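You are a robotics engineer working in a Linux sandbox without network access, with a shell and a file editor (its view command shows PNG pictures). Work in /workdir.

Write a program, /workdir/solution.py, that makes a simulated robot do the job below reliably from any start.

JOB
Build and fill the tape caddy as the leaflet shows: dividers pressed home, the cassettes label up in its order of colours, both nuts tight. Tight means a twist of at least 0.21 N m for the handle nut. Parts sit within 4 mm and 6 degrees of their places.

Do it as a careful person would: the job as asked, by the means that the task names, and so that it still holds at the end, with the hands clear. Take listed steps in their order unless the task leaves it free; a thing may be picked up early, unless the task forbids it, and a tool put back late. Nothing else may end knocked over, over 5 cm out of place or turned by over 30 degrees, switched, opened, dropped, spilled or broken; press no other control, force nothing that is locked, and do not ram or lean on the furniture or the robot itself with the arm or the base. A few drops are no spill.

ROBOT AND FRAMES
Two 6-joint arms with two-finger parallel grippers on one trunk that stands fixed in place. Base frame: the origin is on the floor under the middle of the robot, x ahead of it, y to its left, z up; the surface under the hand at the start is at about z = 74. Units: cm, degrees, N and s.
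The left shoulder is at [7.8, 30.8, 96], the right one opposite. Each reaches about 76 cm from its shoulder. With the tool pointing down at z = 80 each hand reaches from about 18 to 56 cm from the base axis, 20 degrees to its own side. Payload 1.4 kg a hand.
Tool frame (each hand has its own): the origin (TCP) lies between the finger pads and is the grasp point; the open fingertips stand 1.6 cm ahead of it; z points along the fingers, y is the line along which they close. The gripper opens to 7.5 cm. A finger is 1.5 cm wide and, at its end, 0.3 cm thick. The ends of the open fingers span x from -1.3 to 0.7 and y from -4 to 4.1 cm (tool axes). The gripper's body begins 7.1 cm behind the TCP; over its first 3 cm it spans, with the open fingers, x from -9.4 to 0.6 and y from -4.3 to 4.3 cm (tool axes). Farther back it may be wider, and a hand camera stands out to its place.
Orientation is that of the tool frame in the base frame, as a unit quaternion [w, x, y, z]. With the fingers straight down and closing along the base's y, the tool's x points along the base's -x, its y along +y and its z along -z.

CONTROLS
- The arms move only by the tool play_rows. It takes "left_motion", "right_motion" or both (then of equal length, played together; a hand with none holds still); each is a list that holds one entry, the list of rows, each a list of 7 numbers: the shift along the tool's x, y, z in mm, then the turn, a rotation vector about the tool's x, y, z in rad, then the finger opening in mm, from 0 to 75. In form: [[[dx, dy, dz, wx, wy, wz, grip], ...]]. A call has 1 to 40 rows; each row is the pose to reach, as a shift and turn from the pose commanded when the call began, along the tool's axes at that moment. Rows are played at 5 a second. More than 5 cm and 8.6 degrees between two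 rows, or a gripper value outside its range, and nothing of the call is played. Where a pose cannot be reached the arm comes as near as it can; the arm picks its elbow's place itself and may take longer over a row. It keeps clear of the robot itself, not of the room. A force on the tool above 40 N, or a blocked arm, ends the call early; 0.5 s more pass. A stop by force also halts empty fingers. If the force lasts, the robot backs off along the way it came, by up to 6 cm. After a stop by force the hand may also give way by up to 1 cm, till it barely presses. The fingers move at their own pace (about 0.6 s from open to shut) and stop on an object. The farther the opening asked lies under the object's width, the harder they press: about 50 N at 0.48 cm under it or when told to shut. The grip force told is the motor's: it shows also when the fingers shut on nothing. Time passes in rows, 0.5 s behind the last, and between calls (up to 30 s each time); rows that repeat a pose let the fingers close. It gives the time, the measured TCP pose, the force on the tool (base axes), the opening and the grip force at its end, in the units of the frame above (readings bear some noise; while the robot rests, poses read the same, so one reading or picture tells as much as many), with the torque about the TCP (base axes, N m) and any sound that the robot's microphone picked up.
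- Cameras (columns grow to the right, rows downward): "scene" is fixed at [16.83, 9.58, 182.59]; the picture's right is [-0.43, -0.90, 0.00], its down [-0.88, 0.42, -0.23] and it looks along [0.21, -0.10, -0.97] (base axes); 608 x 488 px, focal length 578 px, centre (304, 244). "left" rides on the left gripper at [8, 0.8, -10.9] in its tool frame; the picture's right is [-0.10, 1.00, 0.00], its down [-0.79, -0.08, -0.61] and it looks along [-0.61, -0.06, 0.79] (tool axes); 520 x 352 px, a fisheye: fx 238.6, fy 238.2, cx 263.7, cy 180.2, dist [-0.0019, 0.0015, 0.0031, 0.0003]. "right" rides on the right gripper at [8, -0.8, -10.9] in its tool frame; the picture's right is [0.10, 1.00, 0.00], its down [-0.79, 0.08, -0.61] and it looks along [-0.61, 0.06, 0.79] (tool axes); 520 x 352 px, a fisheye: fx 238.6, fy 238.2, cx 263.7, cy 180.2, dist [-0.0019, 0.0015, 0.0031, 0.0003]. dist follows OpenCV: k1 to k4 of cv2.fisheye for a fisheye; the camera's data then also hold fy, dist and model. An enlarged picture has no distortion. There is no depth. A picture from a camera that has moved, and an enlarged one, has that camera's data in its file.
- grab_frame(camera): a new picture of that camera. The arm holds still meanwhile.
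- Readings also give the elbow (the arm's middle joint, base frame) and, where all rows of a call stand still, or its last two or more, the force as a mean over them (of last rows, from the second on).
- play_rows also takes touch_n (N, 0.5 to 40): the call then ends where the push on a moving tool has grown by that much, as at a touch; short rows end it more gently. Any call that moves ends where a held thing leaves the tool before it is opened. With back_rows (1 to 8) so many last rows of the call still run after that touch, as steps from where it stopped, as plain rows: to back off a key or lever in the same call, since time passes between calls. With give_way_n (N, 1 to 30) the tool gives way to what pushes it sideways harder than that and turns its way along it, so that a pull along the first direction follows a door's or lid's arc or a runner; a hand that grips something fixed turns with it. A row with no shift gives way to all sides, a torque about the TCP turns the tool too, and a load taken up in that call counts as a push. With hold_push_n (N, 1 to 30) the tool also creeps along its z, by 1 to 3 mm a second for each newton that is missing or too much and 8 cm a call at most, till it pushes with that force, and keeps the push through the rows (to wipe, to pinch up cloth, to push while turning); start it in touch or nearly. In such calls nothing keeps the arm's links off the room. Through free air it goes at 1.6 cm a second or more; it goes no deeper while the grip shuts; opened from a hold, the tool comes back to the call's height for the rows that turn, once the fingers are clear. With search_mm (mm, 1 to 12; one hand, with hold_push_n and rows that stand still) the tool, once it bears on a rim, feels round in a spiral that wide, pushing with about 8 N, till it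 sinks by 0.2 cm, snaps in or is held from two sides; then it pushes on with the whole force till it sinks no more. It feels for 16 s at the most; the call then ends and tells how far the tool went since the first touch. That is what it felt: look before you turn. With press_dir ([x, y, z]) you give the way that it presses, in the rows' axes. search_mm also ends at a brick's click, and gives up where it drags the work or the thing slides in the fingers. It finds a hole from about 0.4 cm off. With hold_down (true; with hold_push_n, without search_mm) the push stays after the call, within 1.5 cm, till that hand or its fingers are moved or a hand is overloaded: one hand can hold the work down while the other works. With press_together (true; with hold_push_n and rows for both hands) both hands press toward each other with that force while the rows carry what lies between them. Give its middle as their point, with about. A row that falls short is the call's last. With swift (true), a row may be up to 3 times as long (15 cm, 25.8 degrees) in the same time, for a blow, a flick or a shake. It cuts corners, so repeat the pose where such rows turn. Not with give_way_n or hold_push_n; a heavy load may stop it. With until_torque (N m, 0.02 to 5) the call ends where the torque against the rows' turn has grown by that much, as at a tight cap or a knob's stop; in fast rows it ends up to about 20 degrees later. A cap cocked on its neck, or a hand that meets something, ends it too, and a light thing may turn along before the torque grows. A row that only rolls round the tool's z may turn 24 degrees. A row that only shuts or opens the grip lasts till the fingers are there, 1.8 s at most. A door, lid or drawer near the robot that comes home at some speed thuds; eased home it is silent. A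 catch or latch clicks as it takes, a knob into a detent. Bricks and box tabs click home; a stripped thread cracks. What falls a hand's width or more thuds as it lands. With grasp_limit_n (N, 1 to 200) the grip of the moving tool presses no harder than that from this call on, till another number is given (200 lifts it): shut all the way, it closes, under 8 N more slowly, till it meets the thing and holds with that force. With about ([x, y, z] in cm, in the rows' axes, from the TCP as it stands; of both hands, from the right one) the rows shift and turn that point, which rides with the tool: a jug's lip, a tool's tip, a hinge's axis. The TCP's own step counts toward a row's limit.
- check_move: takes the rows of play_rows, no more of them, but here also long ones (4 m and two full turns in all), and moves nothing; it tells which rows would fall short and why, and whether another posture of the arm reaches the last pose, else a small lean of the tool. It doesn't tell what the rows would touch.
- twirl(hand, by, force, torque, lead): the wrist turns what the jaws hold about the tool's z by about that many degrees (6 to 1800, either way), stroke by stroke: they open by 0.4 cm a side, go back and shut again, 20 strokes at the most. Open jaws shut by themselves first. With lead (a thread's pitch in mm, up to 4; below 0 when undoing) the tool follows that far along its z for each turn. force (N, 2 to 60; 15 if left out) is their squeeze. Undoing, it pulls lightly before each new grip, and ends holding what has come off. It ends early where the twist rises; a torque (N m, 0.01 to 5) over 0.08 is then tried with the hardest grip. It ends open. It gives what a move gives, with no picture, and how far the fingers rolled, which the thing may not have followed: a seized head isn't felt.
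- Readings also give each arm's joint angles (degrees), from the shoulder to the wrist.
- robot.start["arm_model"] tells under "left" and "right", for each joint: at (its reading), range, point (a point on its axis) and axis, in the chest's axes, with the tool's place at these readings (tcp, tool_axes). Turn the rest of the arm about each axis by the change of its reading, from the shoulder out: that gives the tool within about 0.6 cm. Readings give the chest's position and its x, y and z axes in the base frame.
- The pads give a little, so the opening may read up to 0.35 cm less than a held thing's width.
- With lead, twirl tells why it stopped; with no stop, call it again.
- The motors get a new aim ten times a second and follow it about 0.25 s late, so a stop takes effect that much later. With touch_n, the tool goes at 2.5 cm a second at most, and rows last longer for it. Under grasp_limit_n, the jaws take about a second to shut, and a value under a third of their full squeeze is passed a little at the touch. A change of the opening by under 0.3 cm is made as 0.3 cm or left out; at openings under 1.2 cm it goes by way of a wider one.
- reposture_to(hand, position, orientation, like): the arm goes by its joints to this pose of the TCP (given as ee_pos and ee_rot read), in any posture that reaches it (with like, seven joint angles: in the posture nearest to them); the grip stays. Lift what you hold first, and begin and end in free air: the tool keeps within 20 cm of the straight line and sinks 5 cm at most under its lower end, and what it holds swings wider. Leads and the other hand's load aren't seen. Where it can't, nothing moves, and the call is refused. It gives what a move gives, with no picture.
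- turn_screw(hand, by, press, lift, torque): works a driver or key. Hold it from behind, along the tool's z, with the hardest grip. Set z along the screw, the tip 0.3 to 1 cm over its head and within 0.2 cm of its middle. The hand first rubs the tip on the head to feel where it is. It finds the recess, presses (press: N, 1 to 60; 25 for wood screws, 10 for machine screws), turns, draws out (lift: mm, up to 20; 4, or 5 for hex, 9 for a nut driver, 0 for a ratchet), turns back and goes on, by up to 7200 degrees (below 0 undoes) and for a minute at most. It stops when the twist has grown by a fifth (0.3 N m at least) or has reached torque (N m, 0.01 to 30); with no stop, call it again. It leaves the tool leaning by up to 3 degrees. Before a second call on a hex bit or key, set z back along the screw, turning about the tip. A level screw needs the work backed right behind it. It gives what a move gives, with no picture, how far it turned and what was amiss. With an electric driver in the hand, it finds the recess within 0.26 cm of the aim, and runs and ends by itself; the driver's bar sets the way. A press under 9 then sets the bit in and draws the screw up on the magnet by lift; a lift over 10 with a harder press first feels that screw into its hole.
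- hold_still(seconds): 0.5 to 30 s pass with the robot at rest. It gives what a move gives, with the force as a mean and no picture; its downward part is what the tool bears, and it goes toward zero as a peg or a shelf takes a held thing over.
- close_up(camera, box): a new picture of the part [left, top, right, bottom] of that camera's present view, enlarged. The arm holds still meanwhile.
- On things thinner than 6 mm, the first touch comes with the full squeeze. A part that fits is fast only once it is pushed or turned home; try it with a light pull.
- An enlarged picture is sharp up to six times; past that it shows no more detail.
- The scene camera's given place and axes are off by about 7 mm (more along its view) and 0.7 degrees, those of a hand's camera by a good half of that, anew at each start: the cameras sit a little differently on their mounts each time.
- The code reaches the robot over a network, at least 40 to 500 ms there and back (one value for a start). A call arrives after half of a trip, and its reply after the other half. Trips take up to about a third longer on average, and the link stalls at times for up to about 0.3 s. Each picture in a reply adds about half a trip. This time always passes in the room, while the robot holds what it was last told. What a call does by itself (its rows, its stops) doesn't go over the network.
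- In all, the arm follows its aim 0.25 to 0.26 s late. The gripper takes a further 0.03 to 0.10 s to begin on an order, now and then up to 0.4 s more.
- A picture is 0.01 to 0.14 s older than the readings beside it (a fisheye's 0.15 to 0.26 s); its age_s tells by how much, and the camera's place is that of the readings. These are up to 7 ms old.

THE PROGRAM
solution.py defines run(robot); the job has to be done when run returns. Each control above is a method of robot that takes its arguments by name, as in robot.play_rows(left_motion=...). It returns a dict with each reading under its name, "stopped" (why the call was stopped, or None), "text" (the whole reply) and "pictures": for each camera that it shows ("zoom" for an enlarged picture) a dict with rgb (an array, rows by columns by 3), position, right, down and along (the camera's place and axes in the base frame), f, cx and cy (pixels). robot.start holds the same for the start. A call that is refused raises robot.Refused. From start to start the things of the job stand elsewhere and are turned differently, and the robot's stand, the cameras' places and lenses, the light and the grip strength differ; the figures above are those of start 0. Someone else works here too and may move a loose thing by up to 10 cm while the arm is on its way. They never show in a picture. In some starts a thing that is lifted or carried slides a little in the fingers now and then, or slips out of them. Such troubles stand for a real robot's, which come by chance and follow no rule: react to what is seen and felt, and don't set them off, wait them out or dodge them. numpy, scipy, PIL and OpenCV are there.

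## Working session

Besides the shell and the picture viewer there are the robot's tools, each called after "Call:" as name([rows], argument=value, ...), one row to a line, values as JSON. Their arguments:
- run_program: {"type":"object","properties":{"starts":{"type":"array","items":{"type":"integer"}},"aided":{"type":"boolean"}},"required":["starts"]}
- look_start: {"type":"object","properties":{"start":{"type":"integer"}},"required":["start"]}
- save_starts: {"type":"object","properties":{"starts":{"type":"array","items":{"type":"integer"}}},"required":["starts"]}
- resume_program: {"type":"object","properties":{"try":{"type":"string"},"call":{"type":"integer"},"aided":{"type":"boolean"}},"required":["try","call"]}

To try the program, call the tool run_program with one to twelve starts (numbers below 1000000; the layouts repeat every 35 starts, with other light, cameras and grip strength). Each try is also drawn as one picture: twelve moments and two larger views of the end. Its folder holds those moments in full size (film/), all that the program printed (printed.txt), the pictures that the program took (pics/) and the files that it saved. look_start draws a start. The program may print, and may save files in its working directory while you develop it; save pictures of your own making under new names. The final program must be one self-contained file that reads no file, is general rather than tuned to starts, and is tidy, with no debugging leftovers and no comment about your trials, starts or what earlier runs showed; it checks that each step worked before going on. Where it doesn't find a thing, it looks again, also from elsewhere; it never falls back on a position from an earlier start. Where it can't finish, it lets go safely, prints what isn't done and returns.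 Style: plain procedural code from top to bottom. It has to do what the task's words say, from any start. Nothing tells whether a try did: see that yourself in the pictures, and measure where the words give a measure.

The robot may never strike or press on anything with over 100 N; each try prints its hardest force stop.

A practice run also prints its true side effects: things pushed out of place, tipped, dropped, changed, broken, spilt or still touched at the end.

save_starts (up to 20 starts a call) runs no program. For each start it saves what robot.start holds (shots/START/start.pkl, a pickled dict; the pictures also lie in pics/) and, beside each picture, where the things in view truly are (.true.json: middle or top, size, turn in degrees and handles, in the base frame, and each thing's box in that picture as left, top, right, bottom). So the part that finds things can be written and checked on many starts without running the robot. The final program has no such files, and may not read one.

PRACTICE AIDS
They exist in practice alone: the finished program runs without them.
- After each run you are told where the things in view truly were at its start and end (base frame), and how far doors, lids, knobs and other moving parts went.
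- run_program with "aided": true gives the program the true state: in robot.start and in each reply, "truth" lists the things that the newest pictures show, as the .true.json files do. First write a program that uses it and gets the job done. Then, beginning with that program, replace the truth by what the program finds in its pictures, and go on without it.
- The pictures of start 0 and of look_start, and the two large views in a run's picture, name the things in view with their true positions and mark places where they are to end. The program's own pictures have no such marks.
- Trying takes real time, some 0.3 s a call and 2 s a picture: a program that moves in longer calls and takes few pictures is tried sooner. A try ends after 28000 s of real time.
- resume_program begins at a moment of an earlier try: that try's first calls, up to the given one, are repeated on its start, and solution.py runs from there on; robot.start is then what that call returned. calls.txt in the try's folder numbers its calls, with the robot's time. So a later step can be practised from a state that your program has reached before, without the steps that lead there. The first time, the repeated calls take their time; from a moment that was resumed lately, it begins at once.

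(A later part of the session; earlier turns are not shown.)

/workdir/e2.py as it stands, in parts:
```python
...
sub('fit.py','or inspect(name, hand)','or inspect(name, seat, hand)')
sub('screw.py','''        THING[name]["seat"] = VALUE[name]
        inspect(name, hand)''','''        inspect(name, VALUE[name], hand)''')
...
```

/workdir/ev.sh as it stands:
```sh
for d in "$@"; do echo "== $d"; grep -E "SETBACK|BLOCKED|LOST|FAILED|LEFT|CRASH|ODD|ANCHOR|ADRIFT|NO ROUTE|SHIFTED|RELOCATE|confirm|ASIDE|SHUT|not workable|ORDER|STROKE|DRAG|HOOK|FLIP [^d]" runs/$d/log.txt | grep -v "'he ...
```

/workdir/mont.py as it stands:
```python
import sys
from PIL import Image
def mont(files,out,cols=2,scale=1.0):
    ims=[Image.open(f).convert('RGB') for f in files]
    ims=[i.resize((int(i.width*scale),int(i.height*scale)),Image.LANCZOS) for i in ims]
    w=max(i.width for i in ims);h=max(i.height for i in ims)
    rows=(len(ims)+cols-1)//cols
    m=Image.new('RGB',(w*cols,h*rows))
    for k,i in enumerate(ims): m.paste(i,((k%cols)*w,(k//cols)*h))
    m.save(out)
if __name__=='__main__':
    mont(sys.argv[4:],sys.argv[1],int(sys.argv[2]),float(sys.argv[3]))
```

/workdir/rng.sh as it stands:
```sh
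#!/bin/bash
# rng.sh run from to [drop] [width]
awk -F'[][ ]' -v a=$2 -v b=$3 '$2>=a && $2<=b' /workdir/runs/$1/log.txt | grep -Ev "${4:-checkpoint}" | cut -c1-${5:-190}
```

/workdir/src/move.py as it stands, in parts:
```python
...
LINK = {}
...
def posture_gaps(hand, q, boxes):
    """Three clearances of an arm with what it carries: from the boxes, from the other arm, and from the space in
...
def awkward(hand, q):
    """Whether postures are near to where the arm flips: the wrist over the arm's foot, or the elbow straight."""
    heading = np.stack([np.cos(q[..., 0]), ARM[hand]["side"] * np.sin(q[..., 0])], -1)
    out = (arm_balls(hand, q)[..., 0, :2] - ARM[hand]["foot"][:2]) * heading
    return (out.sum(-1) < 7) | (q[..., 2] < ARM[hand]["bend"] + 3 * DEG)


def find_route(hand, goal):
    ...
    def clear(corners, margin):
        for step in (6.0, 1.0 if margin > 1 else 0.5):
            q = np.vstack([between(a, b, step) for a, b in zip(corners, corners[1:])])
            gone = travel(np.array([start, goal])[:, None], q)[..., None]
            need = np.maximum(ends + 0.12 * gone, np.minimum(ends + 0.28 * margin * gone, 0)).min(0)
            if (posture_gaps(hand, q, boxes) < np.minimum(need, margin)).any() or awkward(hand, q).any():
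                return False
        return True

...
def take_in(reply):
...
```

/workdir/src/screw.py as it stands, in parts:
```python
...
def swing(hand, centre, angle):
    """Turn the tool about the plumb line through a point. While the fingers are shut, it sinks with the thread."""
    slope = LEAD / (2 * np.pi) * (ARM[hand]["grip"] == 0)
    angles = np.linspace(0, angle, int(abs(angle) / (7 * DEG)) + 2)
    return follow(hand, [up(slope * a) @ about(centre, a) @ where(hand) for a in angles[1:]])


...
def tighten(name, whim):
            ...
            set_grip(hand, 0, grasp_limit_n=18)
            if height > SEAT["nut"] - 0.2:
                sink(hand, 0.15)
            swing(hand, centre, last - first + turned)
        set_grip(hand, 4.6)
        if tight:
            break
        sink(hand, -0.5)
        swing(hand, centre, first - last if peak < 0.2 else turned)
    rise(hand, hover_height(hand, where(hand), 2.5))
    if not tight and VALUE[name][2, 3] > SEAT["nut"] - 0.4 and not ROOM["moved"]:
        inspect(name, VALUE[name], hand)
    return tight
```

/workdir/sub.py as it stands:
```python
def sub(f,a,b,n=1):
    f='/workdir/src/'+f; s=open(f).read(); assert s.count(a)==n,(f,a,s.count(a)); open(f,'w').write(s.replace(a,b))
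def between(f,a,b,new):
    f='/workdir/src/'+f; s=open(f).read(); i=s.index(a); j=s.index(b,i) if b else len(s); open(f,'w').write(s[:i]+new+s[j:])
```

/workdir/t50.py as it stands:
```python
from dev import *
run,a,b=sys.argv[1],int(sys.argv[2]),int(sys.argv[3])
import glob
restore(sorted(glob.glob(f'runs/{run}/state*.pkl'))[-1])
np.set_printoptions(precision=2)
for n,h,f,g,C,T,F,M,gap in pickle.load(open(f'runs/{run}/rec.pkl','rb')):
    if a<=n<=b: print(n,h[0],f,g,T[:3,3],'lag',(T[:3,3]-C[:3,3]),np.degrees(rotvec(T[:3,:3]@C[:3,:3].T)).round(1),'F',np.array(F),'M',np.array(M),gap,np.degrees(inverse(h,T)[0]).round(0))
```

```bash
cd /workdir && grep -E "guesses|marks|confirm|FOUND|FITTED|PLAN|DONE|push" runs/038_start41/log.txt | cut -c1-200; ./ev.sh 038_start41; ./ev.sh 036_start{38,42,44,46,47,48,49,50,51,52} | grep -vE "ORDER ok missing \[\]|STROKE|BLOCKED (nut|[a-z]* 3\.[6-9])" | cut -c1-110
```

```text
[339 608s 1] guesses divider [(2.9, 0.39, [36.9, -10.3, 77.9], 6.0), (2.9, 0.38, [37.5, -8.5, 78.5], 6.0), (1.3, 0.19, [48.2, -1.4, 78.2], 2.0)]
[339 608s 1] guesses divider []
[340 608s 1] guesses divider [(2.4, 0.2, [37.3, -12.8, 77.8], 6.0), (2.4, 0.31, [37.7, -13.1, 77.4], 6.0), (2.2, 0.3, [37.9, -11.7, 77.7], 6.0), (2.2, 0.27, [38.3, -12.1, 78.5], 6.0)]
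[340 608s 2] marks divider 4 [0.36 0.32 0.3  0.13 0.02]
[341 608s 2] guesses divider [(2.9, 0.42, [48.2, -1.4, 78.2], 2.0), (2.8, 0.34, [48.0, 8.6, 78.2], 2.0), (2.2, 0.16, [48.2, -1.3, 78.3], 6.0)]
[341 608s 2] marks divider 4 [0.76 0.56 0.42]
[343 617s 2] confirm divider 4 True
[343 617s 2] FOUND True
[344 617s 3] PLAN divider 4 0 [('right', 1.4, [48.2, -1.4, 77.9])]
[381 669s 6] push 8 0.0679 [ 2.4  0.4 14.4] None
[382 671s 6] push 12 0.171 [ 0.6  0.6 17.4] snap
[385 676s 6] FITTED divider 4 1 [-0.02 -0.02 -0.13  0.   -0.01 -0.  ]
[385 676s 6] DONE divider 4
[388 683s 8] PLAN divider 3 0 [('right', 3.8, [34.5, -42.0, 77.0]), ('right', 1.4, [48.3, -8.1, 77.9])]
[417 726s 9] PLAN divider 3 0 [('right', 1.4, [48.2, -8.1, 77.9])]
[436 757s 12] PLAN divider 3 0 [('right', 1.4, [42.0, -39.0, 77.0]), ('right', 1.4, [48.3, -8.1, 77.9])]
[447 777s 14] PLAN divider 3 0 [('right', 1.4, [48.3, -8.1, 77.9])]
[483 830s 18] push 8 0.201 [3.3 1.7 8.6] snap
[486 837s 18] FITTED divider 3 1 [ 0.03  0.01 -0.03 -0.03 -0.01 -0.  ]
[486 837s 18] DONE divider 3
== 038_start41
[343 617s 2] confirm divider 4 True
[436 757s 11] not workable
[436 757s 11] SETBACK fit
== 036_start38
[970 1274s 94] ASIDE [0.03 0.29]
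[970 1274s 94] BLOCKED orange 0.631
[1322 1803s 113] play_rows ODD {'stopped': 'stopped in row 7 (left hand): the held thing left the tool'}
[1324 1804s 113] LOST nut 1
[1324 1804s 113] SETBACK pick
[1330 1815s 115] confirm nut 1 True
== 036_start42
[753 1172s 69] play_rows ODD {'stopped': 'stopped in row 10 (left hand): the held thing left the tool'}
[755 1174s 69] LOST yellow
[755 1174s 69] SETBACK pick
[785 1237s 89] confirm yellow False
[793 1253s 94] confirm yellow True
[820 1303s 97] play_rows ODD {'stopped': 'stopped in row 8 (left hand): the held thing left the tool'}
[822 1305s 97] LOST yellow
[822 1305s 97] SETBACK pick
[828 1315s 100] confirm yellow True
[1569 2542s 137] BLOCKED bottle 1.15
== 036_start44
[313 450s 40] FAILED divider 1
[490 686s 60] ASIDE PLAN upright 2 [('right', 5.6, [36.0, -28.5, 75.0])]
[626 863s 71] BLOCKED upright 1 13.2
== 036_start46
[42 70s 14] SHUT IN handle
[42 70s 14] HOOK handle [-5.09  0.28  0.  ] ('left', [[-0.03, -0.88, 0.48, 68.67], [-0.99, -0.03, -0.13, 24.6]
[53 89s 15] LOST handle
[59 102s 18] confirm handle True
[59 102s 18] SHUT IN handle
[59 102s 18] HOOK handle [-2.54 -1.78  0.  ] ('left', [[-0.02, -0.94, 0.33, 64.45], [-1.0, -0.02, -0.1, 25.34]
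[71 123s 19] LOST handle
[77 132s 22] confirm handle True
[77 132s 22] SHUT IN handle
[77 132s 22] HOOK handle [-0.62 -5.06 -0.  ] ('left', [[-0.91, 0.03, 0.4, 61.49], [-0.03, 0.99, -0.13, 26.28],
[92 154s 23] LOST handle
[94 154s 24] SHIFTED base
[95 154s 32] RELOCATE base scene [0.95 0.94 0.94 0.94 0.94 0.94 0.94 0.94 0.94 0.94 0.94 0.94]
[100 179s 37] confirm handle True
[100 179s 37] SHUT IN handle
[100 179s 37] ASIDE PLAN handle [('left', 2.6, [61.5, 46.5, 74.8])]
[351 556s 60] BLOCKED divider 6 1.06
[1041 1430s 115] BLOCKED orange 0.835
[1653 2352s 143] BLOCKED bottle 1.13
== 036_start47
[45 83s 15] SHUT IN nut 1
[45 83s 16] ASIDE PLAN nut 1 [('left', 2.9, [33.0, -9.0, 74.8])]
[50 93s 17] LOST nut 1
[56 106s 19] confirm nut 1 True
[56 106s 20] ASIDE PLAN nut 1 [('right', 2.9, [34.5, -48.0, 74.8])]
[861 1332s 91] BLOCKED red 0.812
[1009 1520s 100] BLOCKED yellow 0.877
[1518 2320s 135] NO ROUTE right
[1518 2320s 141] NO ROUTE right
[1518 2320s 148] NO ROUTE right
[1518 2320s 154] NO ROUTE right
[1523 2355s 163] NO ROUTE right
[1523 2355s 171] NO ROUTE right
[1524 2355s 179] NO ROUTE right
[1524 2355s 186] NO ROUTE right
[1525 2355s 194] NO ROUTE right
[1525 2355s 201] NO ROUTE right
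[1526 2355s 210] NO ROUTE right
[1526 2355s 217] NO ROUTE right
[1527 2355s 226] NO ROUTE right
[1527 2355s 233] NO ROUTE right
[1528 2355s 241] NO ROUTE right
[1528 2355s 249] NO ROUTE right
[1529 2355s 257] NO ROUTE right
[1529 2355s 265] NO ROUTE right
[1530 2355s 272] NO ROUTE right
[1530 2355s 279] NO ROUTE right
[1531 2355s 287] NO ROUTE right
[1531 2355s 295] NO ROUTE right
[1531 2355s 295] FAILED nut 1
[1532 2355s 303] NO ROUTE right
== 036_start48
== 036_start49
[43 65s 16] SHUT IN nut 2
[43 65s 17] HOOK nut 2 [-2.12 -4.64  0.  ] None
[43 65s 17] HOOK nut 2 [ 0.48 -5.08  0.  ] None
[43 65s 17] HOOK nut 2 [-4.16 -2.96  0.  ] None
[43 65s 18] HOOK nut 2 [ 2.58 -4.4   0.  ] None
[43 65s 18] HOOK nut 2 [-5.02 -0.92  0.  ] None
[43 65s 18] HOOK nut 2 [-5.03  0.85  0.  ] None
[43 65s 19] HOOK nut 2 [ 3.93 -3.25  0.  ] None
[44 65s 20] SHUT IN nut 2
[44 65s 21] HOOK nut 2 [-2.13 -4.64  0.  ] None
[44 65s 21] HOOK nut 2 [ 0.47 -5.08  0.  ] None
[44 65s 22] HOOK nut 2 [-4.16 -2.95  0.  ] None
[44 65s 22] HOOK nut 2 [ 2.58 -4.4   0.  ] None
[44 65s 23] HOOK nut 2 [-5.02 -0.92  0.  ] None
[44 65s 23] HOOK nut 2 [ 3.93 -3.25  0.  ] None
[44 65s 23] HOOK nut 2 [-5.03  0.86  0.  ] None
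[535 726s 73] SHUT IN nut 2
[535 726s 75] HOOK nut 2 [ 0.49 -5.08  0.  ] None
[535 726s 75] HOOK nut 2 [ 2.59 -4.4   0.  ] None
[535 726s 75] HOOK nut 2 [-0.87 -1.91  0.  ] None
[535 726s 76] HOOK nut 2 [ 3.93 -3.25  0.  ] None
[536 726s 77] SHUT IN nut 2
[536 726s 78] HOOK nut 2 [ 0.49 -5.08  0.  ] None
[536 726s 78] HOOK nut 2 [ 2.59 -4.39  0.  ] None
[536 726s 79] HOOK nut 2 [-0.87 -1.91  0.  ] None
[536 726s 79] HOOK nut 2 [ 3.93 -3.24  0.  ] None
[649 873s 88] SHUT IN nut 2
[649 873s 89] HOOK nut 2 [ 0.49 -5.08  0.  ] None
[649 873s 89] HOOK nut 2 [ 2.59 -4.4   0.  ] None
[649 873s 90] HOOK nut 2 [-0.87 -1.91  0.  ] None
[649 873s 90] HOOK nut 2 [ 3.93 -3.25  0.  ] None
[650 873s 91] SHUT IN nut 2
[650 873s 92] HOOK nut 2 [ 0.49 -5.08  0.  ] None
[650 873s 93] HOOK nut 2 [ 2.59 -4.4   0.  ] None
[650 873s 93] HOOK nut 2 [-0.87 -1.91  0.  ] None
[650 873s 93] HOOK nut 2 [ 3.93 -3.25  0.  ] None
[656 890s 96] LOST black
[656 890s 96] SETBACK pick
[687 956s 116] confirm black False
[713 1003s 129] confirm black True
[797 1106s 137] SHUT IN nut 2
[797 1106s 138] HOOK nut 2 [-2.12 -4.64  0.  ] None
[797 1106s 138] HOOK nut 2 [ 0.48 -5.08  0.  ] None
[797 1106s 139] HOOK nut 2 [-4.15 -2.96  0.  ] None
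[797 1106s 139] HOOK nut 2 [-5.02 -0.93  0.  ] None
[797 1106s 139] HOOK nut 2 [ 2.59 -4.4   0.  ] None
[797 1106s 140] HOOK nut 2 [ 3.93 -3.25  0.  ] None
[797 1106s 140] HOOK nut 2 [-5.03  0.85  0.  ] None
[798 1106s 141] SHUT IN nut 2
[798 1106s 143] HOOK nut 2 [-2.12 -4.64  0.  ] None
[798 1106s 143] HOOK nut 2 [ 0.48 -5.08  0.  ] None
[798 1106s 143] HOOK nut 2 [-4.15 -2.96  0.  ] None
[798 1106s 144] HOOK nut 2 [-5.02 -0.93  0.  ] None
[798 1106s 144] HOOK nut 2 [ 2.59 -4.4   0.  ] None
[798 1106s 144] HOOK nut 2 [ 3.93 -3.25  0.  ] None
[798 1106s 145] HOOK nut 2 [-5.03  0.85  0.  ] None
[883 1212s 154] SHUT IN nut 2
[883 1212s 155] HOOK nut 2 [-2.12 -4.64  0.  ] None
[883 1212s 155] HOOK nut 2 [ 0.48 -5.08  0.  ] None
[883 1212s 156] HOOK nut 2 [-4.16 -2.96  0.  ] None
[883 1212s 156] HOOK nut 2 [ 2.58 -4.4   0.  ] None
[883 1212s 156] HOOK nut 2 [-5.02 -0.92  0.  ] None
[883 1212s 157] HOOK nut 2 [-5.03  0.85  0.  ] None
[883 1212s 157] HOOK nut 2 [ 3.93 -3.25  0.  ] None
[884 1212s 158] SHUT IN nut 2
[884 1212s 159] HOOK nut 2 [-2.12 -4.64  0.  ] None
[884 1212s 160] HOOK nut 2 [ 0.48 -5.08  0.  ] None
[884 1212s 160] HOOK nut 2 [-4.15 -2.96  0.  ] None
[884 1212s 160] HOOK nut 2 [ 2.58 -4.4   0.  ] None
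[884 1212s 161] HOOK nut 2 [-5.02 -0.92  0.  ] None
[884 1212s 161] HOOK nut 2 [ 3.93 -3.25  0.  ] None
[884 1212s 161] HOOK nut 2 [-5.03  0.85  0.  ] None
[947 1295s 167] SHUT IN nut 2
[947 1295s 168] HOOK nut 2 [-2.12 -4.64  0.  ] None
[947 1295s 168] HOOK nut 2 [ 0.48 -5.08  0.  ] None
[947 1295s 168] HOOK nut 2 [-4.16 -2.96  0.  ] None
[947 1295s 169] HOOK nut 2 [-5.02 -0.92  0.  ] None
[947 1295s 169] HOOK nut 2 [ 2.58 -4.4   0.  ] None
[947 1295s 169] HOOK nut 2 [-5.03  0.85  0.  ] None
[947 1295s 170] HOOK nut 2 [ 3.93 -3.25  0.  ] None
[948 1295s 171] SHUT IN nut 2
[948 1295s 172] HOOK nut 2 [-2.12 -4.64  0.  ] None
[948 1295s 172] HOOK nut 2 [-4.16 -2.96  0.  ] None
[948 1295s 173] HOOK nut 2 [ 0.48 -5.08  0.  ] None
[948 1295s 173] HOOK nut 2 [-5.02 -0.92  0.  ] None
[948 1295s 173] HOOK nut 2 [ 2.58 -4.4   0.  ] None
[948 1295s 174] HOOK nut 2 [-5.03  0.85  0.  ] None
[948 1295s 174] HOOK nut 2 [ 3.93 -3.25  0.  ] None
[1063 1425s 183] SHUT IN nut 2
[1063 1425s 184] HOOK nut 2 [-2.12 -4.64  0.  ] None
[1063 1425s 184] HOOK nut 2 [-4.16 -2.96  0.  ] None
[1063 1425s 184] HOOK nut 2 [ 0.48 -5.08  0.  ] None
[1063 1425s 185] HOOK nut 2 [ 2.58 -4.4   0.  ] None
[1063 1425s 185] HOOK nut 2 [-5.02 -0.92  0.  ] None
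[1063 1425s 185] HOOK nut 2 [ 3.93 -3.25  0.  ] None
[1063 1425s 185] HOOK nut 2 [-5.03  0.85  0.  ] None
[1064 1425s 186] SHUT IN nut 2
[1064 1425s 187] HOOK nut 2 [-2.12 -4.64  0.  ] None
[1064 1425s 188] HOOK nut 2 [ 0.48 -5.08  0.  ] None
[1064 1425s 188] HOOK nut 2 [-4.16 -2.96  0.  ] None
[1064 1425s 188] HOOK nut 2 [ 2.58 -4.4   0.  ] None
[1064 1425s 189] HOOK nut 2 [-5.02 -0.92  0.  ] None
[1064 1425s 189] HOOK nut 2 [-5.03  0.85  0.  ] None
[1064 1425s 190] HOOK nut 2 [ 3.93 -3.25  0.  ] None
[1111 1490s 194] LOST black
[1112 1490s 194] SETBACK fit
[1162 1587s 227] confirm black True
[1202 1630s 231] SHUT IN nut 2
[1202 1630s 232] HOOK nut 2 [-2.12 -4.64  0.  ] None
[1202 1630s 232] HOOK nut 2 [ 0.49 -5.08  0.  ] None
[1202 1630s 232] HOOK nut 2 [-4.15 -2.96  0.  ] None
[1202 1630s 233] HOOK nut 2 [-5.02 -0.93  0.  ] None
[1202 1630s 233] HOOK nut 2 [ 2.59 -4.4   0.  ] None
[1202 1630s 233] HOOK nut 2 [-5.03  0.85  0.  ] None
[1202 1630s 234] HOOK nut 2 [ 3.93 -3.25  0.  ] None
[1203 1630s 235] SHUT IN nut 2
[1203 1630s 236] HOOK nut 2 [-2.12 -4.64  0.  ] None
[1203 1630s 237] HOOK nut 2 [ 0.48 -5.08  0.  ] None
[1203 1630s 237] HOOK nut 2 [-4.15 -2.96  0.  ] None
[1203 1630s 237] HOOK nut 2 [ 2.59 -4.4   0.  ] None
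[1203 1630s 238] HOOK nut 2 [-5.02 -0.93  0.  ] None
[1203 1630s 238] HOOK nut 2 [ 3.93 -3.25  0.  ] None
[1203 1630s 238] HOOK nut 2 [-5.03  0.85  0.  ] None
[1259 1695s 243] SHUT IN nut 2
[1259 1695s 244] HOOK nut 2 [-2.12 -4.64  0.  ] None
[1259 1695s 245] HOOK nut 2 [-4.15 -2.96  0.  ] None
[1259 1695s 245] HOOK nut 2 [ 0.48 -5.08  0.  ] None
[1259 1695s 246] HOOK nut 2 [ 2.58 -4.4   0.  ] None
[1259 1695s 246] HOOK nut 2 [-5.02 -0.93  0.  ] None
[1259 1695s 246] HOOK nut 2 [ 3.93 -3.25  0.  ] None
[1259 1695s 247] HOOK nut 2 [-5.03  0.85  0.  ] None
[1260 1695s 248] SHUT IN nut 2
[1260 1695s 249] HOOK nut 2 [-2.12 -4.64  0.  ] None
[1260 1695s 249] HOOK nut 2 [ 0.48 -5.08  0.  ] None
[1260 1695s 250] HOOK nut 2 [-4.15 -2.96  0.  ] None
[1260 1695s 250] HOOK nut 2 [-5.02 -0.93  0.  ] None
[1260 1695s 250] HOOK nut 2 [ 2.58 -4.4   0.  ] None
[1260 1695s 251] HOOK nut 2 [ 3.93 -3.25  0.  ] None
[1260 1695s 251] HOOK nut 2 [-5.03  0.85  0.  ] None
[1343 1793s 257] SHUT IN nut 2
[1343 1793s 259] HOOK nut 2 [-2.12 -4.64  0.  ] None
[1343 1793s 259] HOOK nut 2 [ 0.48 -5.08  0.  ] None
[1343 1793s 259] HOOK nut 2 [-4.16 -2.96  0.  ] None
[1343 1793s 259] HOOK nut 2 [ 2.58 -4.4   0.  ] None
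[1343 1793s 260] HOOK nut 2 [-5.02 -0.92  0.  ] None
[1343 1793s 260] HOOK nut 2 [ 3.93 -3.25  0.  ] None
[1343 1793s 260] HOOK nut 2 [-5.03  0.85  0.  ] None
[1344 1793s 261] SHUT IN nut 2
[1344 1793s 262] HOOK nut 2 [-2.12 -4.64  0.  ] None
[1344 1793s 263] HOOK nut 2 [ 0.48 -5.08  0.  ] None
[1344 1793s 263] HOOK nut 2 [-4.16 -2.96  0.  ] None
[1344 1793s 263] HOOK nut 2 [ 2.58 -4.4   0.  ] None
[1344 1793s 264] HOOK nut 2 [-5.02 -0.92  0.  ] None
[1344 1793s 264] HOOK nut 2 [-5.03  0.85  0.  ] None
[1344 1793s 264] HOOK nut 2 [ 3.93 -3.25  0.  ] None
== 036_start50
[801 1067s 85] BLOCKED red 0.763
[930 1202s 95] BLOCKED yellow 0.914
[1024 1308s 102] play_rows ODD {'stopped': 'stopped in row 5 (left hand): the held thing left the tool'}
[1026 1309s 102] NO ROUTE left
[1026 1309s 102] LOST orange
[1026 1309s 102] SETBACK fit
[1046 1349s 111] confirm orange True
[1429 1895s 133] ASIDE [ 0.49 -0.24]
[1632 2239s 141] BLOCKED bottle 1.21
== 036_start51
[61 97s 18] play_rows ODD {'stopped': 'stopped in row 7 (right hand): the held thing left the tool'}
[63 99s 18] LOST divider 2
[63 99s 18] SETBACK pick
[69 110s 21] confirm divider 2 True
[489 714s 56] BLOCKED divider 1 1.13
[644 911s 67] BLOCKED upright 1 13.3
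[693 974s 70] play_rows ODD {'stopped': 'stopped in row 9 (left hand): the held thing left the tool'}
[695 976s 70] LOST green
[695 976s 70] SETBACK pick
[701 985s 73] confirm green True
== 036_start52
[43 72s 15] SHUT IN nut 1
[43 72s 16] ASIDE PLAN nut 1 [('left', 2.9, [33.0, 15.0, 74.8])]
[127 206s 26] not workable
[301 469s 45] play_rows ODD {'stopped': 'stopped in row 4 (right hand): the held thing left the tool', 'heard'
[304 474s 45] NO ROUTE right
[304 474s 45] LOST divider 2
[304 474s 45] SETBACK fit
[319 504s 51] confirm divider 2 True
[1026 1379s 107] play_rows ODD {'stopped': 'stopped in row 7 (left hand): the held thing left the tool'}
[1028 1381s 107] LOST orange
[1028 1381s 107] SETBACK pick
[1038 1396s 111] confirm orange True
[1040 1401s 112] LOST orange
[1040 1401s 112] SETBACK pick
[1046 1410s 114] confirm orange True
```

```bash
cd /workdir && ./rng.sh 036_start47 1514 1570 "checkpoint|track|COST" | cut -c1-150 | uniq -f3 | head -60; ls runs/036_start47 | grep state | tail -5; ./rng.sh 036_start49 1344 1420 "checkpoint|track|COST|HOOK|sink|settled" | cut -c1-150 | head -20;  grep -E "PLAN nut" runs/036_start49/log.txt | cut -c1-150
```

```text
[1517 2317s 129] NUT 0.778 [ 9.66  0.11 15.48] [52.54  8.38 74.01]
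[1518 2320s 135] NO ROUTE right
[1521 2349s 155] inspected nut 1 left True 0.619
[1522 2349s 155] STROKE right 120 -0.819 [-0.57  0.    1.37]
[1523 2355s 163] NO ROUTE right
[1524 2355s 171] STROKE right 120 -0.819 [-0.57  0.    1.37]
[1524 2355s 179] NO ROUTE right
[1525 2355s 186] STROKE right 120 -0.819 [-0.57  0.    1.37]
[1525 2355s 194] NO ROUTE right
[1526 2355s 202] STROKE right 120 -0.819 [-0.57  0.    1.37]
[1526 2355s 210] NO ROUTE right
[1527 2355s 218] STROKE right 120 -0.766 [-0.64  0.    1.32]
[1527 2355s 226] NO ROUTE right
[1528 2355s 234] STROKE right 120 -0.766 [-0.64  0.    1.32]
[1528 2355s 241] NO ROUTE right
[1529 2355s 250] STROKE right 120 -0.766 [-0.64  0.    1.32]
[1529 2355s 257] NO ROUTE right
[1530 2355s 265] STROKE right 140 -0.423 [-0.71  0.    0.97]
[1530 2355s 272] NO ROUTE right
[1531 2355s 280] STROKE right 140 -0.643 [-0.57  0.    1.19]
[1531 2355s 287] NO ROUTE right
[1531 2355s 295] FAILED nut 1
[1532 2355s 295] STROKE right 120 -0.819 [-0.57  0.    1.37]
[1532 2355s 303] NO ROUTE right
[1535 2511s 304] settled 0 0.0906 [1.3 0.8 1.4]
[1537 2511s 304] NUT 0 [ 9.68 -0.02 15.54] [52.11  8.47 74.01]
[1539 2515s 304] settled 2 0.0961 [-0.6 -0.7 -1.1]
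[1547 2531s 305] NUT 0.333 [ 9.68  0.   15.64] [52.14  8.46 74.  ]
[1551 2536s 305] inspected nut 1 right True 0.391
[1552 2536s 305] STROKE right 140 -0.643 [-0.77  0.    1.19]
[1556 2542s 306] settled 1 0.273 [3.3 0.5 0.5]
[1558 2542s 306] NUT 0 [ 9.67  0.06 15.56] [52.11  8.49 74.  ]
[1560 2546s 306] settled 2 0.0734 [3.9 1.6 0.3]
[1568 2563s 306] NUT 0.389 [ 9.65 -0.02 15.44] [52.13  8.46 74.  ]
[1569 2565s 306] settled 1 0.112 [-1.2 -0.8 -0.6]
state1451.pkl
state1531.pkl
state1704.pkl
state1752.pkl
state1754.pkl
[1344 1793s 261] SHUT IN nut 2
[1345 1793s 265] PLAN handle 0 [('right', 2.6, [46.9, -3.6, 87.3])]
[1357 1820s 267] gripped handle 2.53 2.6
[1366 1832s 267] sighted right doubt 0.118 [-0.08  0.35  4.03  0.35  1.22  0.35]
[1370 1835s 268] sighted right doubt 0.116 [-0.03 -0.11  3.81 -0.27 -0.05 -0.1 ]
[1372 1835s 268] sighted scene doubt 0.045 [ 0.14 -0.1   3.79 -0.45 -0.17 -0.11]
[1375 1839s 268] sighted left doubt 0.037 [ 0.12 -0.05  3.89 -0.37  0.15 -0.06]
[1394 1861s 268] FITTED handle 0 [ 0.46  0.55  0.64 -0.15 -0.09  0.05]
[1397 1865s 269] inspected handle right True 0.414
[1397 1865s 269] DONE handle
[1398 1865s 270] PLAN nut 1 0 [('left', 2.9, [46.0, 8.4, 89.6])]
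[1408 1881s 271] gripped nut 1 2.93 2.9
[1416 1889s 272] sighted left doubt 0.061 [-0.14  0.12  2.6  -0.15 -0.05  0.19]
[1419 1891s 272] sighted left doubt 0.054 [-0.12  0.04  1.24 -0.13  0.14 -0.3 ]
[1398 1865s 270] PLAN nut 1 0 [('left', 2.9, [46.0, 8.4, 89.6])]
[1625 2214s 280] PLAN nut 2 0 [('left', 2.9, [28.5, 4.5, 74.8]), ('right', 2.9, [47.6, -15.6, 89.6])]
[1654 2254s 284] PLAN nut 2 0 [('right', 2.9, [47.6, -15.6, 89.6])]
```

```bash
cd /workdir && ./rng.sh 036_start47 1470 1521 "checkpoint|COST|track scene|sink|settled" | cut -c1-150 | tail -32; grep NUT runs/036_start47/log.txt | cut -c1-90 | tail -32;  cd runs/036_start47; python ../../mont.py ../../v/m.jpg 4 0.7 $(ls o1[45]*.jpg | awk '{n=substr($0,2,4)+0; if(n>=1495 && n<=1552) print}' | while read f; do n=${f:1:4}; grep -qE "^\[$n .*(NUT|inspected)" log.txt && echo $f; done)
```

```text
[1470 2240s 127] track right base share 0.904 52 surprise 0.242 [-0.   -0.01 -0.   -0.03 -0.03  0.07] 
[1471 2240s 127] track right base share 0.938 16 surprise 1.03 [ 0.01 -0.    0.02 -0.04 -0.06  0.01] 
[1471 2240s 127] track right nut 1 share 1 54 surprise 0.0772 [ 0.02  0.   -0.01 -0.03 -0.03  0.  ] 
[1471 2240s 127] sighted right doubt 0.063 [-0.08  0.04  2.8   0.2  -0.51 -0.34]
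[1473 2243s 127] track right base share 0.9 50 surprise 3.99 [-0.09 -0.01  0.03  0.05  0.03  0.1 ] 
[1474 2243s 127] track right nut 1 share 1 53 surprise 0.184 [ 0.03 -0.   -0.02  0.   -0.02 -0.  ] 
[1474 2243s 127] sighted right doubt 0.056 [-0.19  0.11  0.99  0.49  0.66  0.01]
[1476 2243s 127] sighted scene doubt 0.056 [-0.19  0.11  0.99  0.49  0.66  0.01]
[1478 2250s 128] track left base share 0.923 26 surprise 0.753 [-0.06 -0.03 -0.04  0.    0.18 -0.08] 
[1479 2250s 128] track left base share 0.923 13 surprise 1.01 [ 0.01  0.01  0.03  0.05  0.06 -0.08] 
[1479 2250s 128] track left nut 1 share 0.688 32 surprise 5.47 [-0.12  0.02  0.01 -0.06  0.07 -0.08] 
[1479 2250s 128] sighted left doubt 0.030 [-0.24  0.13  1.03  0.46  0.77  0.16]
[1491 2266s 128] FITTED nut 1 0 [-0.07 -0.05  0.67 -0.03 -0.   -0.  ]
[1491 2266s 128] STROKE right 140 -0.574 [-0.82  0.    1.12]
[1498 2278s 129] track right nut 1 share 0.965 85 surprise 6.49 [ 0.17 -0.21 -0.03  0.23  0.14  0.06] 
[1498 2278s 129] NUT 0 [ 9.61  0.1  15.6 ] [52.23  8.6  73.99]
[1508 2298s 129] track right nut 1 share 0.878 82 surprise 4.1 [-0.17 -0.16 -0.08 -0.28 -0.29 -0.08] 
[1508 2298s 129] NUT 0.389 [ 9.65  0.11 15.55] [52.23  8.57 73.99]
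[1516 2317s 129] track right base share 0.851 202 surprise 80.1 [-0.05  0.77  0.6   1.18  0.37 -0.63] WIDE
[1517 2317s 129] track right nut 1 share 0.356 87 surprise 0.057 [ 0.01  0.01 -0.02 -0.06 -0.06  0.  ] 
[1517 2317s 129] NUT 0.778 [ 9.66  0.11 15.48] [52.54  8.38 74.01]
[1518 2320s 135] NO ROUTE right
[1518 2320s 141] NO ROUTE right
[1518 2320s 148] NO ROUTE right
[1518 2320s 154] NO ROUTE right
[1520 2349s 155] track left base share 0.912 68 surprise 10.7 [-0.05 -0.53 -0.09 -0.63 -0.    0.11] 
[1521 2349s 155] track left nut 1 share 0.727 55 surprise 8.96 [-0.25  0.12 -0.1  -1.79  0.06 -0.11] 
[1521 2349s 155] inspected nut 1 left True 0.619
[1306 1914s 122] NUT 0 [-14.46  -0.01  15.66] [52.22  8.6  73.98]
[1317 1940s 122] NUT 0.556 [-14.47  -0.01  15.58] [52.22  8.61 73.98]
[1327 1964s 122] NUT 1.11 [-14.48  -0.02  15.46] [52.22  8.62 73.98]
[1339 1990s 123] NUT 1.67 [-14.47  -0.    15.39] [52.21  8.62 73.98]
[1351 2014s 123] NUT 2.22 [-14.48   0.01  15.3 ] [52.21  8.59 73.98]
[1362 2039s 123] NUT 2.78 [-14.48   0.01  15.24] [52.21  8.58 73.98]
[1372 2062s 123] NUT 3.33 [-14.48   0.01  15.19] [52.22  8.64 73.99]
[1382 2085s 124] NUT 3.89 [-14.49   0.01  15.05] [52.22  8.62 73.99]
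[1398 2113s 124] NUT 4.44 [-14.48   0.02  15.  ] [52.22  8.59 73.99]
[1414 2143s 124] NUT 5 [-14.49   0.02  14.9 ] [52.22  8.62 73.99]
[1429 2172s 124] NUT 5.56 [-14.49   0.02  14.86] [52.22  8.62 73.99]
[1443 2198s 125] NUT 6.11 [-14.49   0.02  14.83] [52.22  8.63 73.99]
[1498 2278s 129] NUT 0 [ 9.61  0.1  15.6 ] [52.23  8.6  73.99]
[1508 2298s 129] NUT 0.389 [ 9.65  0.11 15.55] [52.23  8.57 73.99]
[1517 2317s 129] NUT 0.778 [ 9.66  0.11 15.48] [52.54  8.38 74.01]
[1537 2511s 304] NUT 0 [ 9.68 -0.02 15.54] [52.11  8.47 74.01]
[1547 2531s 305] NUT 0.333 [ 9.68  0.   15.64] [52.14  8.46 74.  ]
[1558 2542s 306] NUT 0 [ 9.67  0.06 15.56] [52.11  8.49 74.  ]
[1568 2563s 306] NUT 0.389 [ 9.65 -0.02 15.44] [52.13  8.46 74.  ]
[1577 2582s 306] NUT 0.778 [ 9.65 -0.01 15.43] [52.17  8.45 74.  ]
[1586 2600s 307] NUT 1.17 [ 9.66 -0.01 15.35] [52.17  8.43 74.  ]
[1594 2618s 307] NUT 1.56 [ 9.66 -0.02 15.31] [52.2   8.41 74.  ]
[1603 2636s 307] NUT 1.94 [ 9.66 -0.02 15.25] [52.21  8.4  73.99]
[1611 2654s 307] NUT 2.33 [ 9.67 -0.03 15.22] [52.23  8.39 73.99]
[1620 2673s 308] NUT 2.72 [ 9.66 -0.02 15.17] [52.24  8.38 73.99]
[1631 2694s 308] NUT 3.11 [ 9.66 -0.03 15.13] [52.25  8.37 73.99]
[1641 2714s 308] NUT 3.5 [ 9.66 -0.04 15.08] [52.25  8.37 73.99]
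[1649 2732s 308] NUT 3.89 [ 9.66 -0.04 15.03] [52.26  8.37 73.99]
[1662 2754s 309] NUT 4.28 [ 9.67 -0.04 14.99] [52.25  8.38 73.98]
[1676 2778s 309] NUT 4.67 [ 9.66 -0.03 14.94] [52.26  8.37 73.98]
[1690 2802s 309] NUT 5.06 [ 9.66 -0.04 14.9 ] [52.24  8.36 73.98]
```

View /workdir/v/m.jpg

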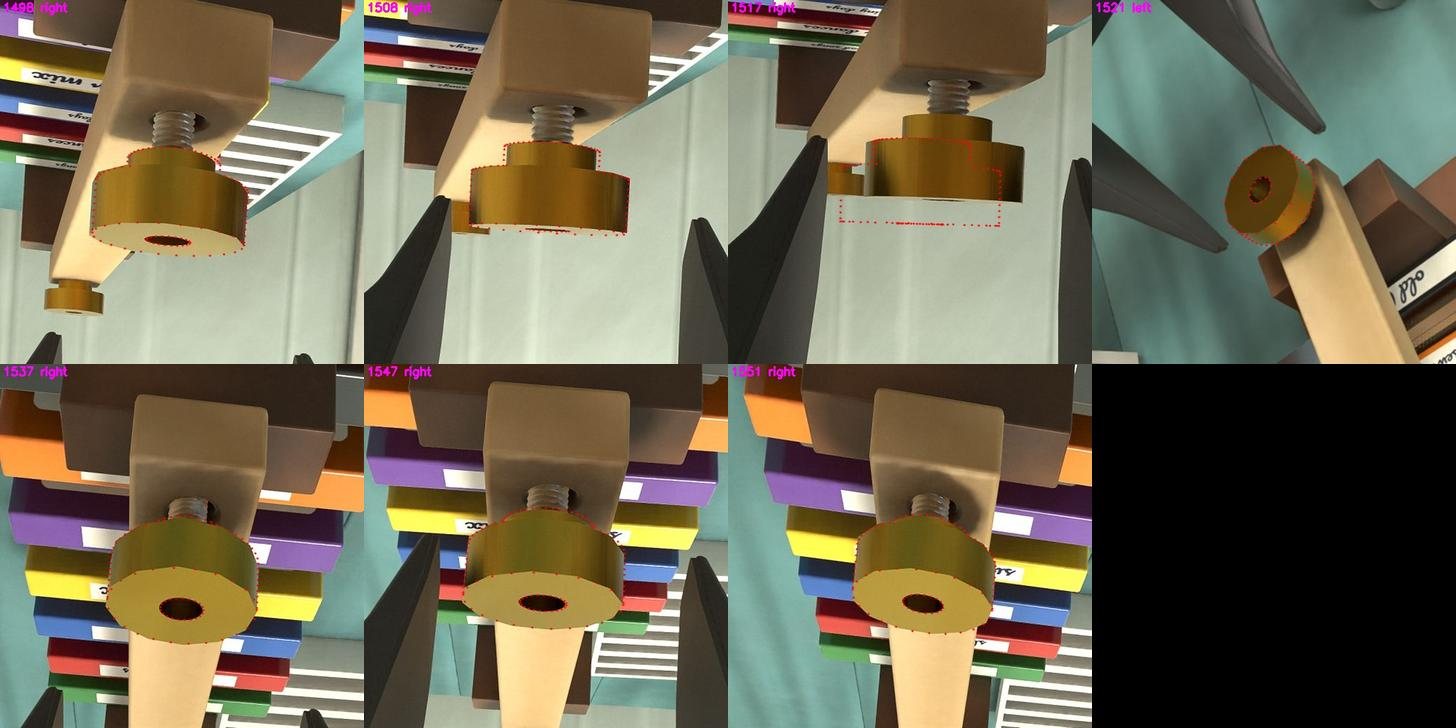

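```bash
cd /workdir && ./rng.sh 036_start47 1491 1560 "checkpoint|COST|sink|settled|NO ROUTE|STROKE|bottle|rack " | cut -c1-150 | head -50; ./rng.sh 036_start47 1491 1560 | grep -E "track \w+ base" | cut -c1-150
```

```text
[1491 2266s 128] FITTED nut 1 0 [-0.07 -0.05  0.67 -0.03 -0.   -0.  ]
[1498 2278s 129] NUT 0 [ 9.61  0.1  15.6 ] [52.23  8.6  73.99]
[1508 2298s 129] NUT 0.389 [ 9.65  0.11 15.55] [52.23  8.57 73.99]
[1517 2317s 129] NUT 0.778 [ 9.66  0.11 15.48] [52.54  8.38 74.01]
[1521 2349s 155] inspected nut 1 left True 0.619
[1531 2355s 295] FAILED nut 1
[1537 2511s 304] NUT 0 [ 9.68 -0.02 15.54] [52.11  8.47 74.01]
[1547 2531s 305] NUT 0.333 [ 9.68  0.   15.64] [52.14  8.46 74.  ]
[1551 2536s 305] inspected nut 1 right True 0.391
[1558 2542s 306] NUT 0 [ 9.67  0.06 15.56] [52.11  8.49 74.  ]
[1494 2274s 128] track scene base share 0.952 63 surprise 1.02 [ 0.01 -0.01 -0.    0.02  0.01 -0.1 ] 
[1516 2317s 129] track right base share 0.851 202 surprise 80.1 [-0.05  0.77  0.6   1.18  0.37 -0.63] WIDE
[1520 2349s 155] track left base share 0.912 68 surprise 10.7 [-0.05 -0.53 -0.09 -0.63 -0.    0.11] 
[1522 2349s 155] track scene base share 0.984 62 surprise 17 [-0.05 -0.28  0.   -0.08  0.01  0.06] 
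[1524 2355s 171] track scene base share 0.896 67 surprise 0.932 [ 0.01 -0.03  0.01  0.02  0.02 -0.04] 
[1525 2355s 186] track scene base share 0.866 67 surprise 0.25 [ 0.01 -0.01  0.01  0.01  0.02 -0.01] 
[1526 2355s 202] track scene base share 0.851 67 surprise 0.0898 [ 0.   -0.01  0.01  0.01  0.02 -0.01] 
[1527 2355s 218] track scene base share 0.836 67 surprise 0.0608 [ 0.   -0.    0.01  0.01  0.02  0.  ] 
[1528 2355s 234] track scene base share 0.851 67 surprise 0.0342 [ 0.   -0.    0.    0.01  0.01 -0.  ] 
[1529 2355s 249] track scene base share 0.851 67 surprise 0.046 [ 0.   -0.    0.01  0.01  0.01  0.  ] 
[1530 2355s 265] track scene base share 0.836 67 surprise 0.0208 [ 0.   -0.    0.    0.01  0.   -0.  ] 
[1531 2355s 279] track scene base share 0.851 67 surprise 0.0324 [ 0.   -0.    0.    0.01  0.01  0.  ] 
[1532 2355s 295] track scene base share 0.851 67 surprise 0.0409 [0.   0.   0.   0.01 0.01 0.  ] 
[1534 2509s 304] track scene base share 0.848 66 surprise 0.026 [ 0.   -0.    0.    0.01  0.01  0.  ] 
[1536 2511s 304] track right base share 1 15 surprise 1.21 [ 0.01  0.15  0.02  0.17  0.03 -0.01] 
[1546 2531s 305] track right base share 0.95 20 surprise 4.24 [ 0.18  0.01 -0.13 -0.07 -0.13 -0.04] 
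[1552 2536s 305] track scene base share 0.885 61 surprise 1.58 [-0.01 -0.04  0.    0.02  0.01 -0.1 ] 
[1554 2539s 306] track scene base share 0.852 61 surprise 0.139 [ 0.   -0.01  0.    0.02  0.01 -0.03] 
```

```bash
cd /workdir/runs/036_start47; python ../../mont.py ../../v/m.jpg 3 1.0 o1507.jpg o1516.jpg o1520.jpg; cd ../..; python t50.py 036_start47 1505 1519 | cut -c1-170
```

```text
1505 r sink tighten [52.11 -0.36 91.75] lag [ 0.05  0.05 -0.03] [0.4 0.3 0.1] F [0.2 1.7 0.6] M [0.04 0.04 0.02] 4.64 [ 44.  58.  42.  66. 145.  77.]
1506 r follow swing [52.28 -2.2  91.47] lag [ 0.11 -0.06  0.1 ] [-0.1 -0.3 -0.3] F [-4.6 -0.6 -0.2] M [-0.03  0.   -0.02] 4.64 [ 19.  62.  34.  75.  36. -78.]
1509 r nudge settle [52.73 -2.19 90.85] lag [ 0.13 -0.08  0.01] [-0.5  0.1 -0.2] F [-2.8 -0.9 -0.4] M [ 0.02  0.01 -0.05] 4.64 [ 19.  62.  34.  73.  36. -78.]
1510 r set_grip tighten [52.69 -2.2  90.79] lag [ 0.09 -0.09 -0.05] [-0.3  0.1  0.1] F [-2.72  0.   -0.06] M [ 0.09 -0.11 -0.02] 2.87 [ 19.  63.  34.  73.  36. -79.]
1511 r sink tighten [52.66 -2.15 90.77] lag [ 0.06 -0.04  0.08] [-0.1  0.1  0.2] F [2.2 0.3 1.9] M [-0.09  0.   -0.02] 2.87 [ 19.  63.  34.  73.  35. -79.]
1512 r follow swing [51.55 -0.9  90.91] lag [-0.29 -0.09  0.06] [0.2 1.2 0.6] F [-1.3 -0.8  0.3] M [-0.02 -0.04  0.04] 2.87 [ 44.  55.  49.  62. 144.  75.]
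1513 r set_grip tighten [51.63 -0.82 91.01] lag [-0.21 -0.01  0.16] [0.3 0.8 0.4] F [-1.83 -2.45 -0.32] M [-0.02  0.03  0.  ] 4.55 [ 44.  55.  48.  62. 144.  76.]
1514 r sink tighten [51.83 -0.63 91.5 ] lag [-0.    0.18  0.15] [0.8 0.2 0.3] F [-1.5 -2.3 -0.1] M [-0.01  0.01  0.  ] 4.55 [ 44.  55.  47.  63. 144.  76.]
1515 r follow swing [52.56 -2.52 90.84] lag [ 0.03 -0.14 -0.  ] [-0.2 -0.2 -0. ] F [-3.3 -0.6  0.3] M [ 0.   -0.07 -0.03] 4.55 [ 19.  67.  24.  81.  37. -79.]
1518 r rise tighten [52.82 -2.46 91.59] lag [0.19 0.05 0.2 ] [ 0.2 -0.5  0.2] F [-1.37 -0.13  0.14] M [-0.02 -0.05  0.  ] 4.55 [ 19.  72.  14.  86.  37. -79.]
1519 l go reach [ 50.03  13.22 103.67] lag [-0.    0.24  0.14] [ 0.7 -0.3 -0. ] F [-2.3  0.6 -0.2] M [0.02 0.01 0.02] 7.48 [ 1. 29. 83. 42. 32. 72.]
```

View /workdir/v/m.jpg

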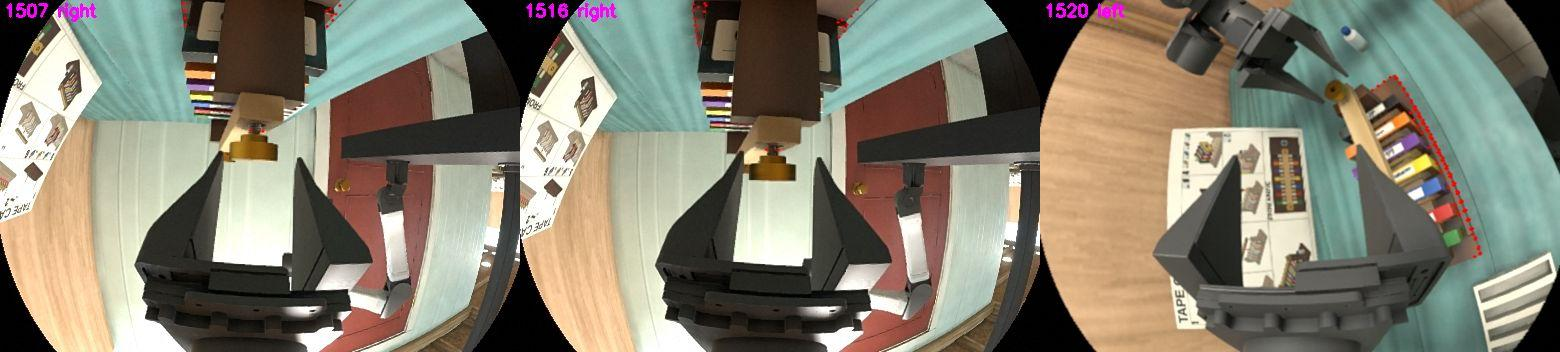

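```bash
cd /workdir && cat > e3.py <<'EOF'
from sub import *
sub('screw.py','''        swing(hand, centre, first - last if peak < 0.2 else turned)
''','''        swing(hand, centre, first - last if peak < 0.2 else turned)
        take_in(LINK["robot"].hold_still(seconds=0.5))
''')
sub('move.py','''            if (posture_gaps(hand, q, boxes) < np.minimum(need, margin)).any() or awkward(hand, q).any():
''','''            flips = awkward(hand, q) & (gone[0, :, 0] > 8)
            if flips.any() or (posture_gaps(hand, q, boxes) < np.minimum(need, margin)).any():
''')
EOF
python e3.py; ./rng.sh 036_start49 651 657 "checkpoint|COST|HOOK|track scene [^rb]" | cut -c1-130; ./rng.sh 036_start49 1108 1112 "checkpoint|COST|HOOK|track scene [^rb]" | cut -c1-130;  ./rng.sh 036_start49 657 713 | grep -E "marks|confirm" | cut -c1-100 | tail -12; cd runs/036_start49;  python ../../mont.py ../../v/m.jpg 3 1.0 o0656.jpg o0713.jpg o1111.jpg
```

```text
[651 873s 93] track scene base share 0.886 123 surprise 0.294 [ 0.01  0.    0.    0.01  0.   -0.02] 
[651 873s 93] track scene rack share 0.962 26 surprise 0.0684 [-0.   -0.   -0.   -0.01  0.01  0.04] 
[651 873s 93] track scene bottle share 0.917 24 surprise 0.0489 [-0.01 -0.   -0.03  0.04 -0.01  0.  ] 
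[651 873s 95] PLAN green 0 [('left', 1.7, [45.0, 37.5, 77.4]), ('left', 1.7, [47.5, -13.7, 79.5])]
[654 890s 95] track scene base share 0.883 145 surprise 0.621 [-0.01 -0.01 -0.02  0.02  0.02  0.01] 
[654 890s 95] track scene rack share 0.938 48 surprise 0.153 [ 0.01  0.01 -0.01  0.01 -0.   -0.04] 
[654 890s 95] track scene bottle share 0.917 24 surprise 0.0364 [-0.01 -0.01 -0.03  0.04 -0.    0.  ] 
[655 890s 95] track left green share 0.839 56 surprise 2.56 [-0.18  0.08  0.02  0.   -0.58  0.05] 
[655 890s 95] track left nut 1 share 1 22 surprise 0.558 [-0.07  0.06 -0.03 -0.01 -0.01 -0.08] 
[655 890s 95] track left nut 2 share 0.958 24 surprise 1.24 [-0.01 -0.09 -0.06  0.03 -0.05  0.08] 
[655 890s 95] track left blue share 0.787 47 surprise 2.37 [-0.1   0.06  0.04 -0.07 -0.83 -0.08] 
[655 890s 95] track left orange share 0.87 54 surprise 1.4 [-0.11  0.07  0.01 -0.01 -0.37 -0.05] 
[655 890s 95] track left yellow share 0.907 54 surprise 0.704 [-0.04  0.08  0.   -0.02 -0.53  0.09] 
[655 890s 95] track left black share 0.321 28 surprise 7.49 [ 0.25  0.07 -0.    0.01  1.34  0.04] 
[655 890s 95] holes green 1 0.832 [0.45 0.45] True False 0.7
[655 890s 95] holes yellow 1 0.885 [0.33] True False 0.7
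[656 890s 96] track scene rack share 0.951 82 surprise 1.01 [ 0.04 -0.01 -0.05 -0.    0.02 -0.01] 
[656 890s 96] LOST black
[656 890s 96] SETBACK pick
[657 890s 96] track scene base share 0.883 145 surprise 0.289 [ 0.   -0.01 -0.02  0.02  0.02  0.  ] 
[657 890s 96] track scene rack share 0.938 48 surprise 0.014 [ 0.    0.   -0.01  0.01 -0.   -0.  ] 
[657 890s 96] track scene bottle share 0.917 24 surprise 0.039 [-0.01 -0.01 -0.03  0.01  0.    0.  ] 
[1109 1486s 193] track left purple share 0.971 139 surprise 5.42 [-0.01 -0.1   0.06  0.15 -0.04 -0.36] 
[1111 1490s 193] track scene base share 0.841 107 surprise 0.068 [-0.   -0.   -0.    0.01  0.02 -0.01] 
[1111 1490s 193] track scene rack share 0.979 47 surprise 7.28 [ 0.17 -0.01 -0.02 -0.01  0.04 -0.18] 
[1111 1490s 193] track scene bottle share 0.765 17 surprise 0.0546 [ 0.01  0.    0.01  0.05 -0.   -0.  ] 
[1111 1490s 194] track scene black share 0.286 28 surprise 7.53 [-0.03 -0.12  0.01 -0.08 -0.01  0.82] 
[1111 1490s 194] LOST black
[1112 1490s 194] track left purple share 0.887 141 surprise 0.0872 [-0.   -0.01 -0.01 -0.02 -0.01 -0.04] 
[1112 1490s 194] SETBACK fit
[678 936s 111] marks black [0.43 0.39 0.3  0.3  0.1 ]
[679 936s 111] marks black [0.6]
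[684 949s 115] marks black [-0.03 -0.06 -0.05 -0.04 -0.07]
[685 949s 116] marks black [0.72 0.45 0.2  0.36 0.66]
[687 956s 116] confirm black False
[690 960s 118] marks black []
[697 971s 120] marks black [0.12]
[698 971s 121] marks black []
[699 971s 121] marks black []
[710 992s 127] marks black [0.33 0.17 0.31 0.5  0.11]
[711 992s 129] marks black [0.31 0.12 0.2  0.24 0.69]
[713 1003s 129] confirm black True
```

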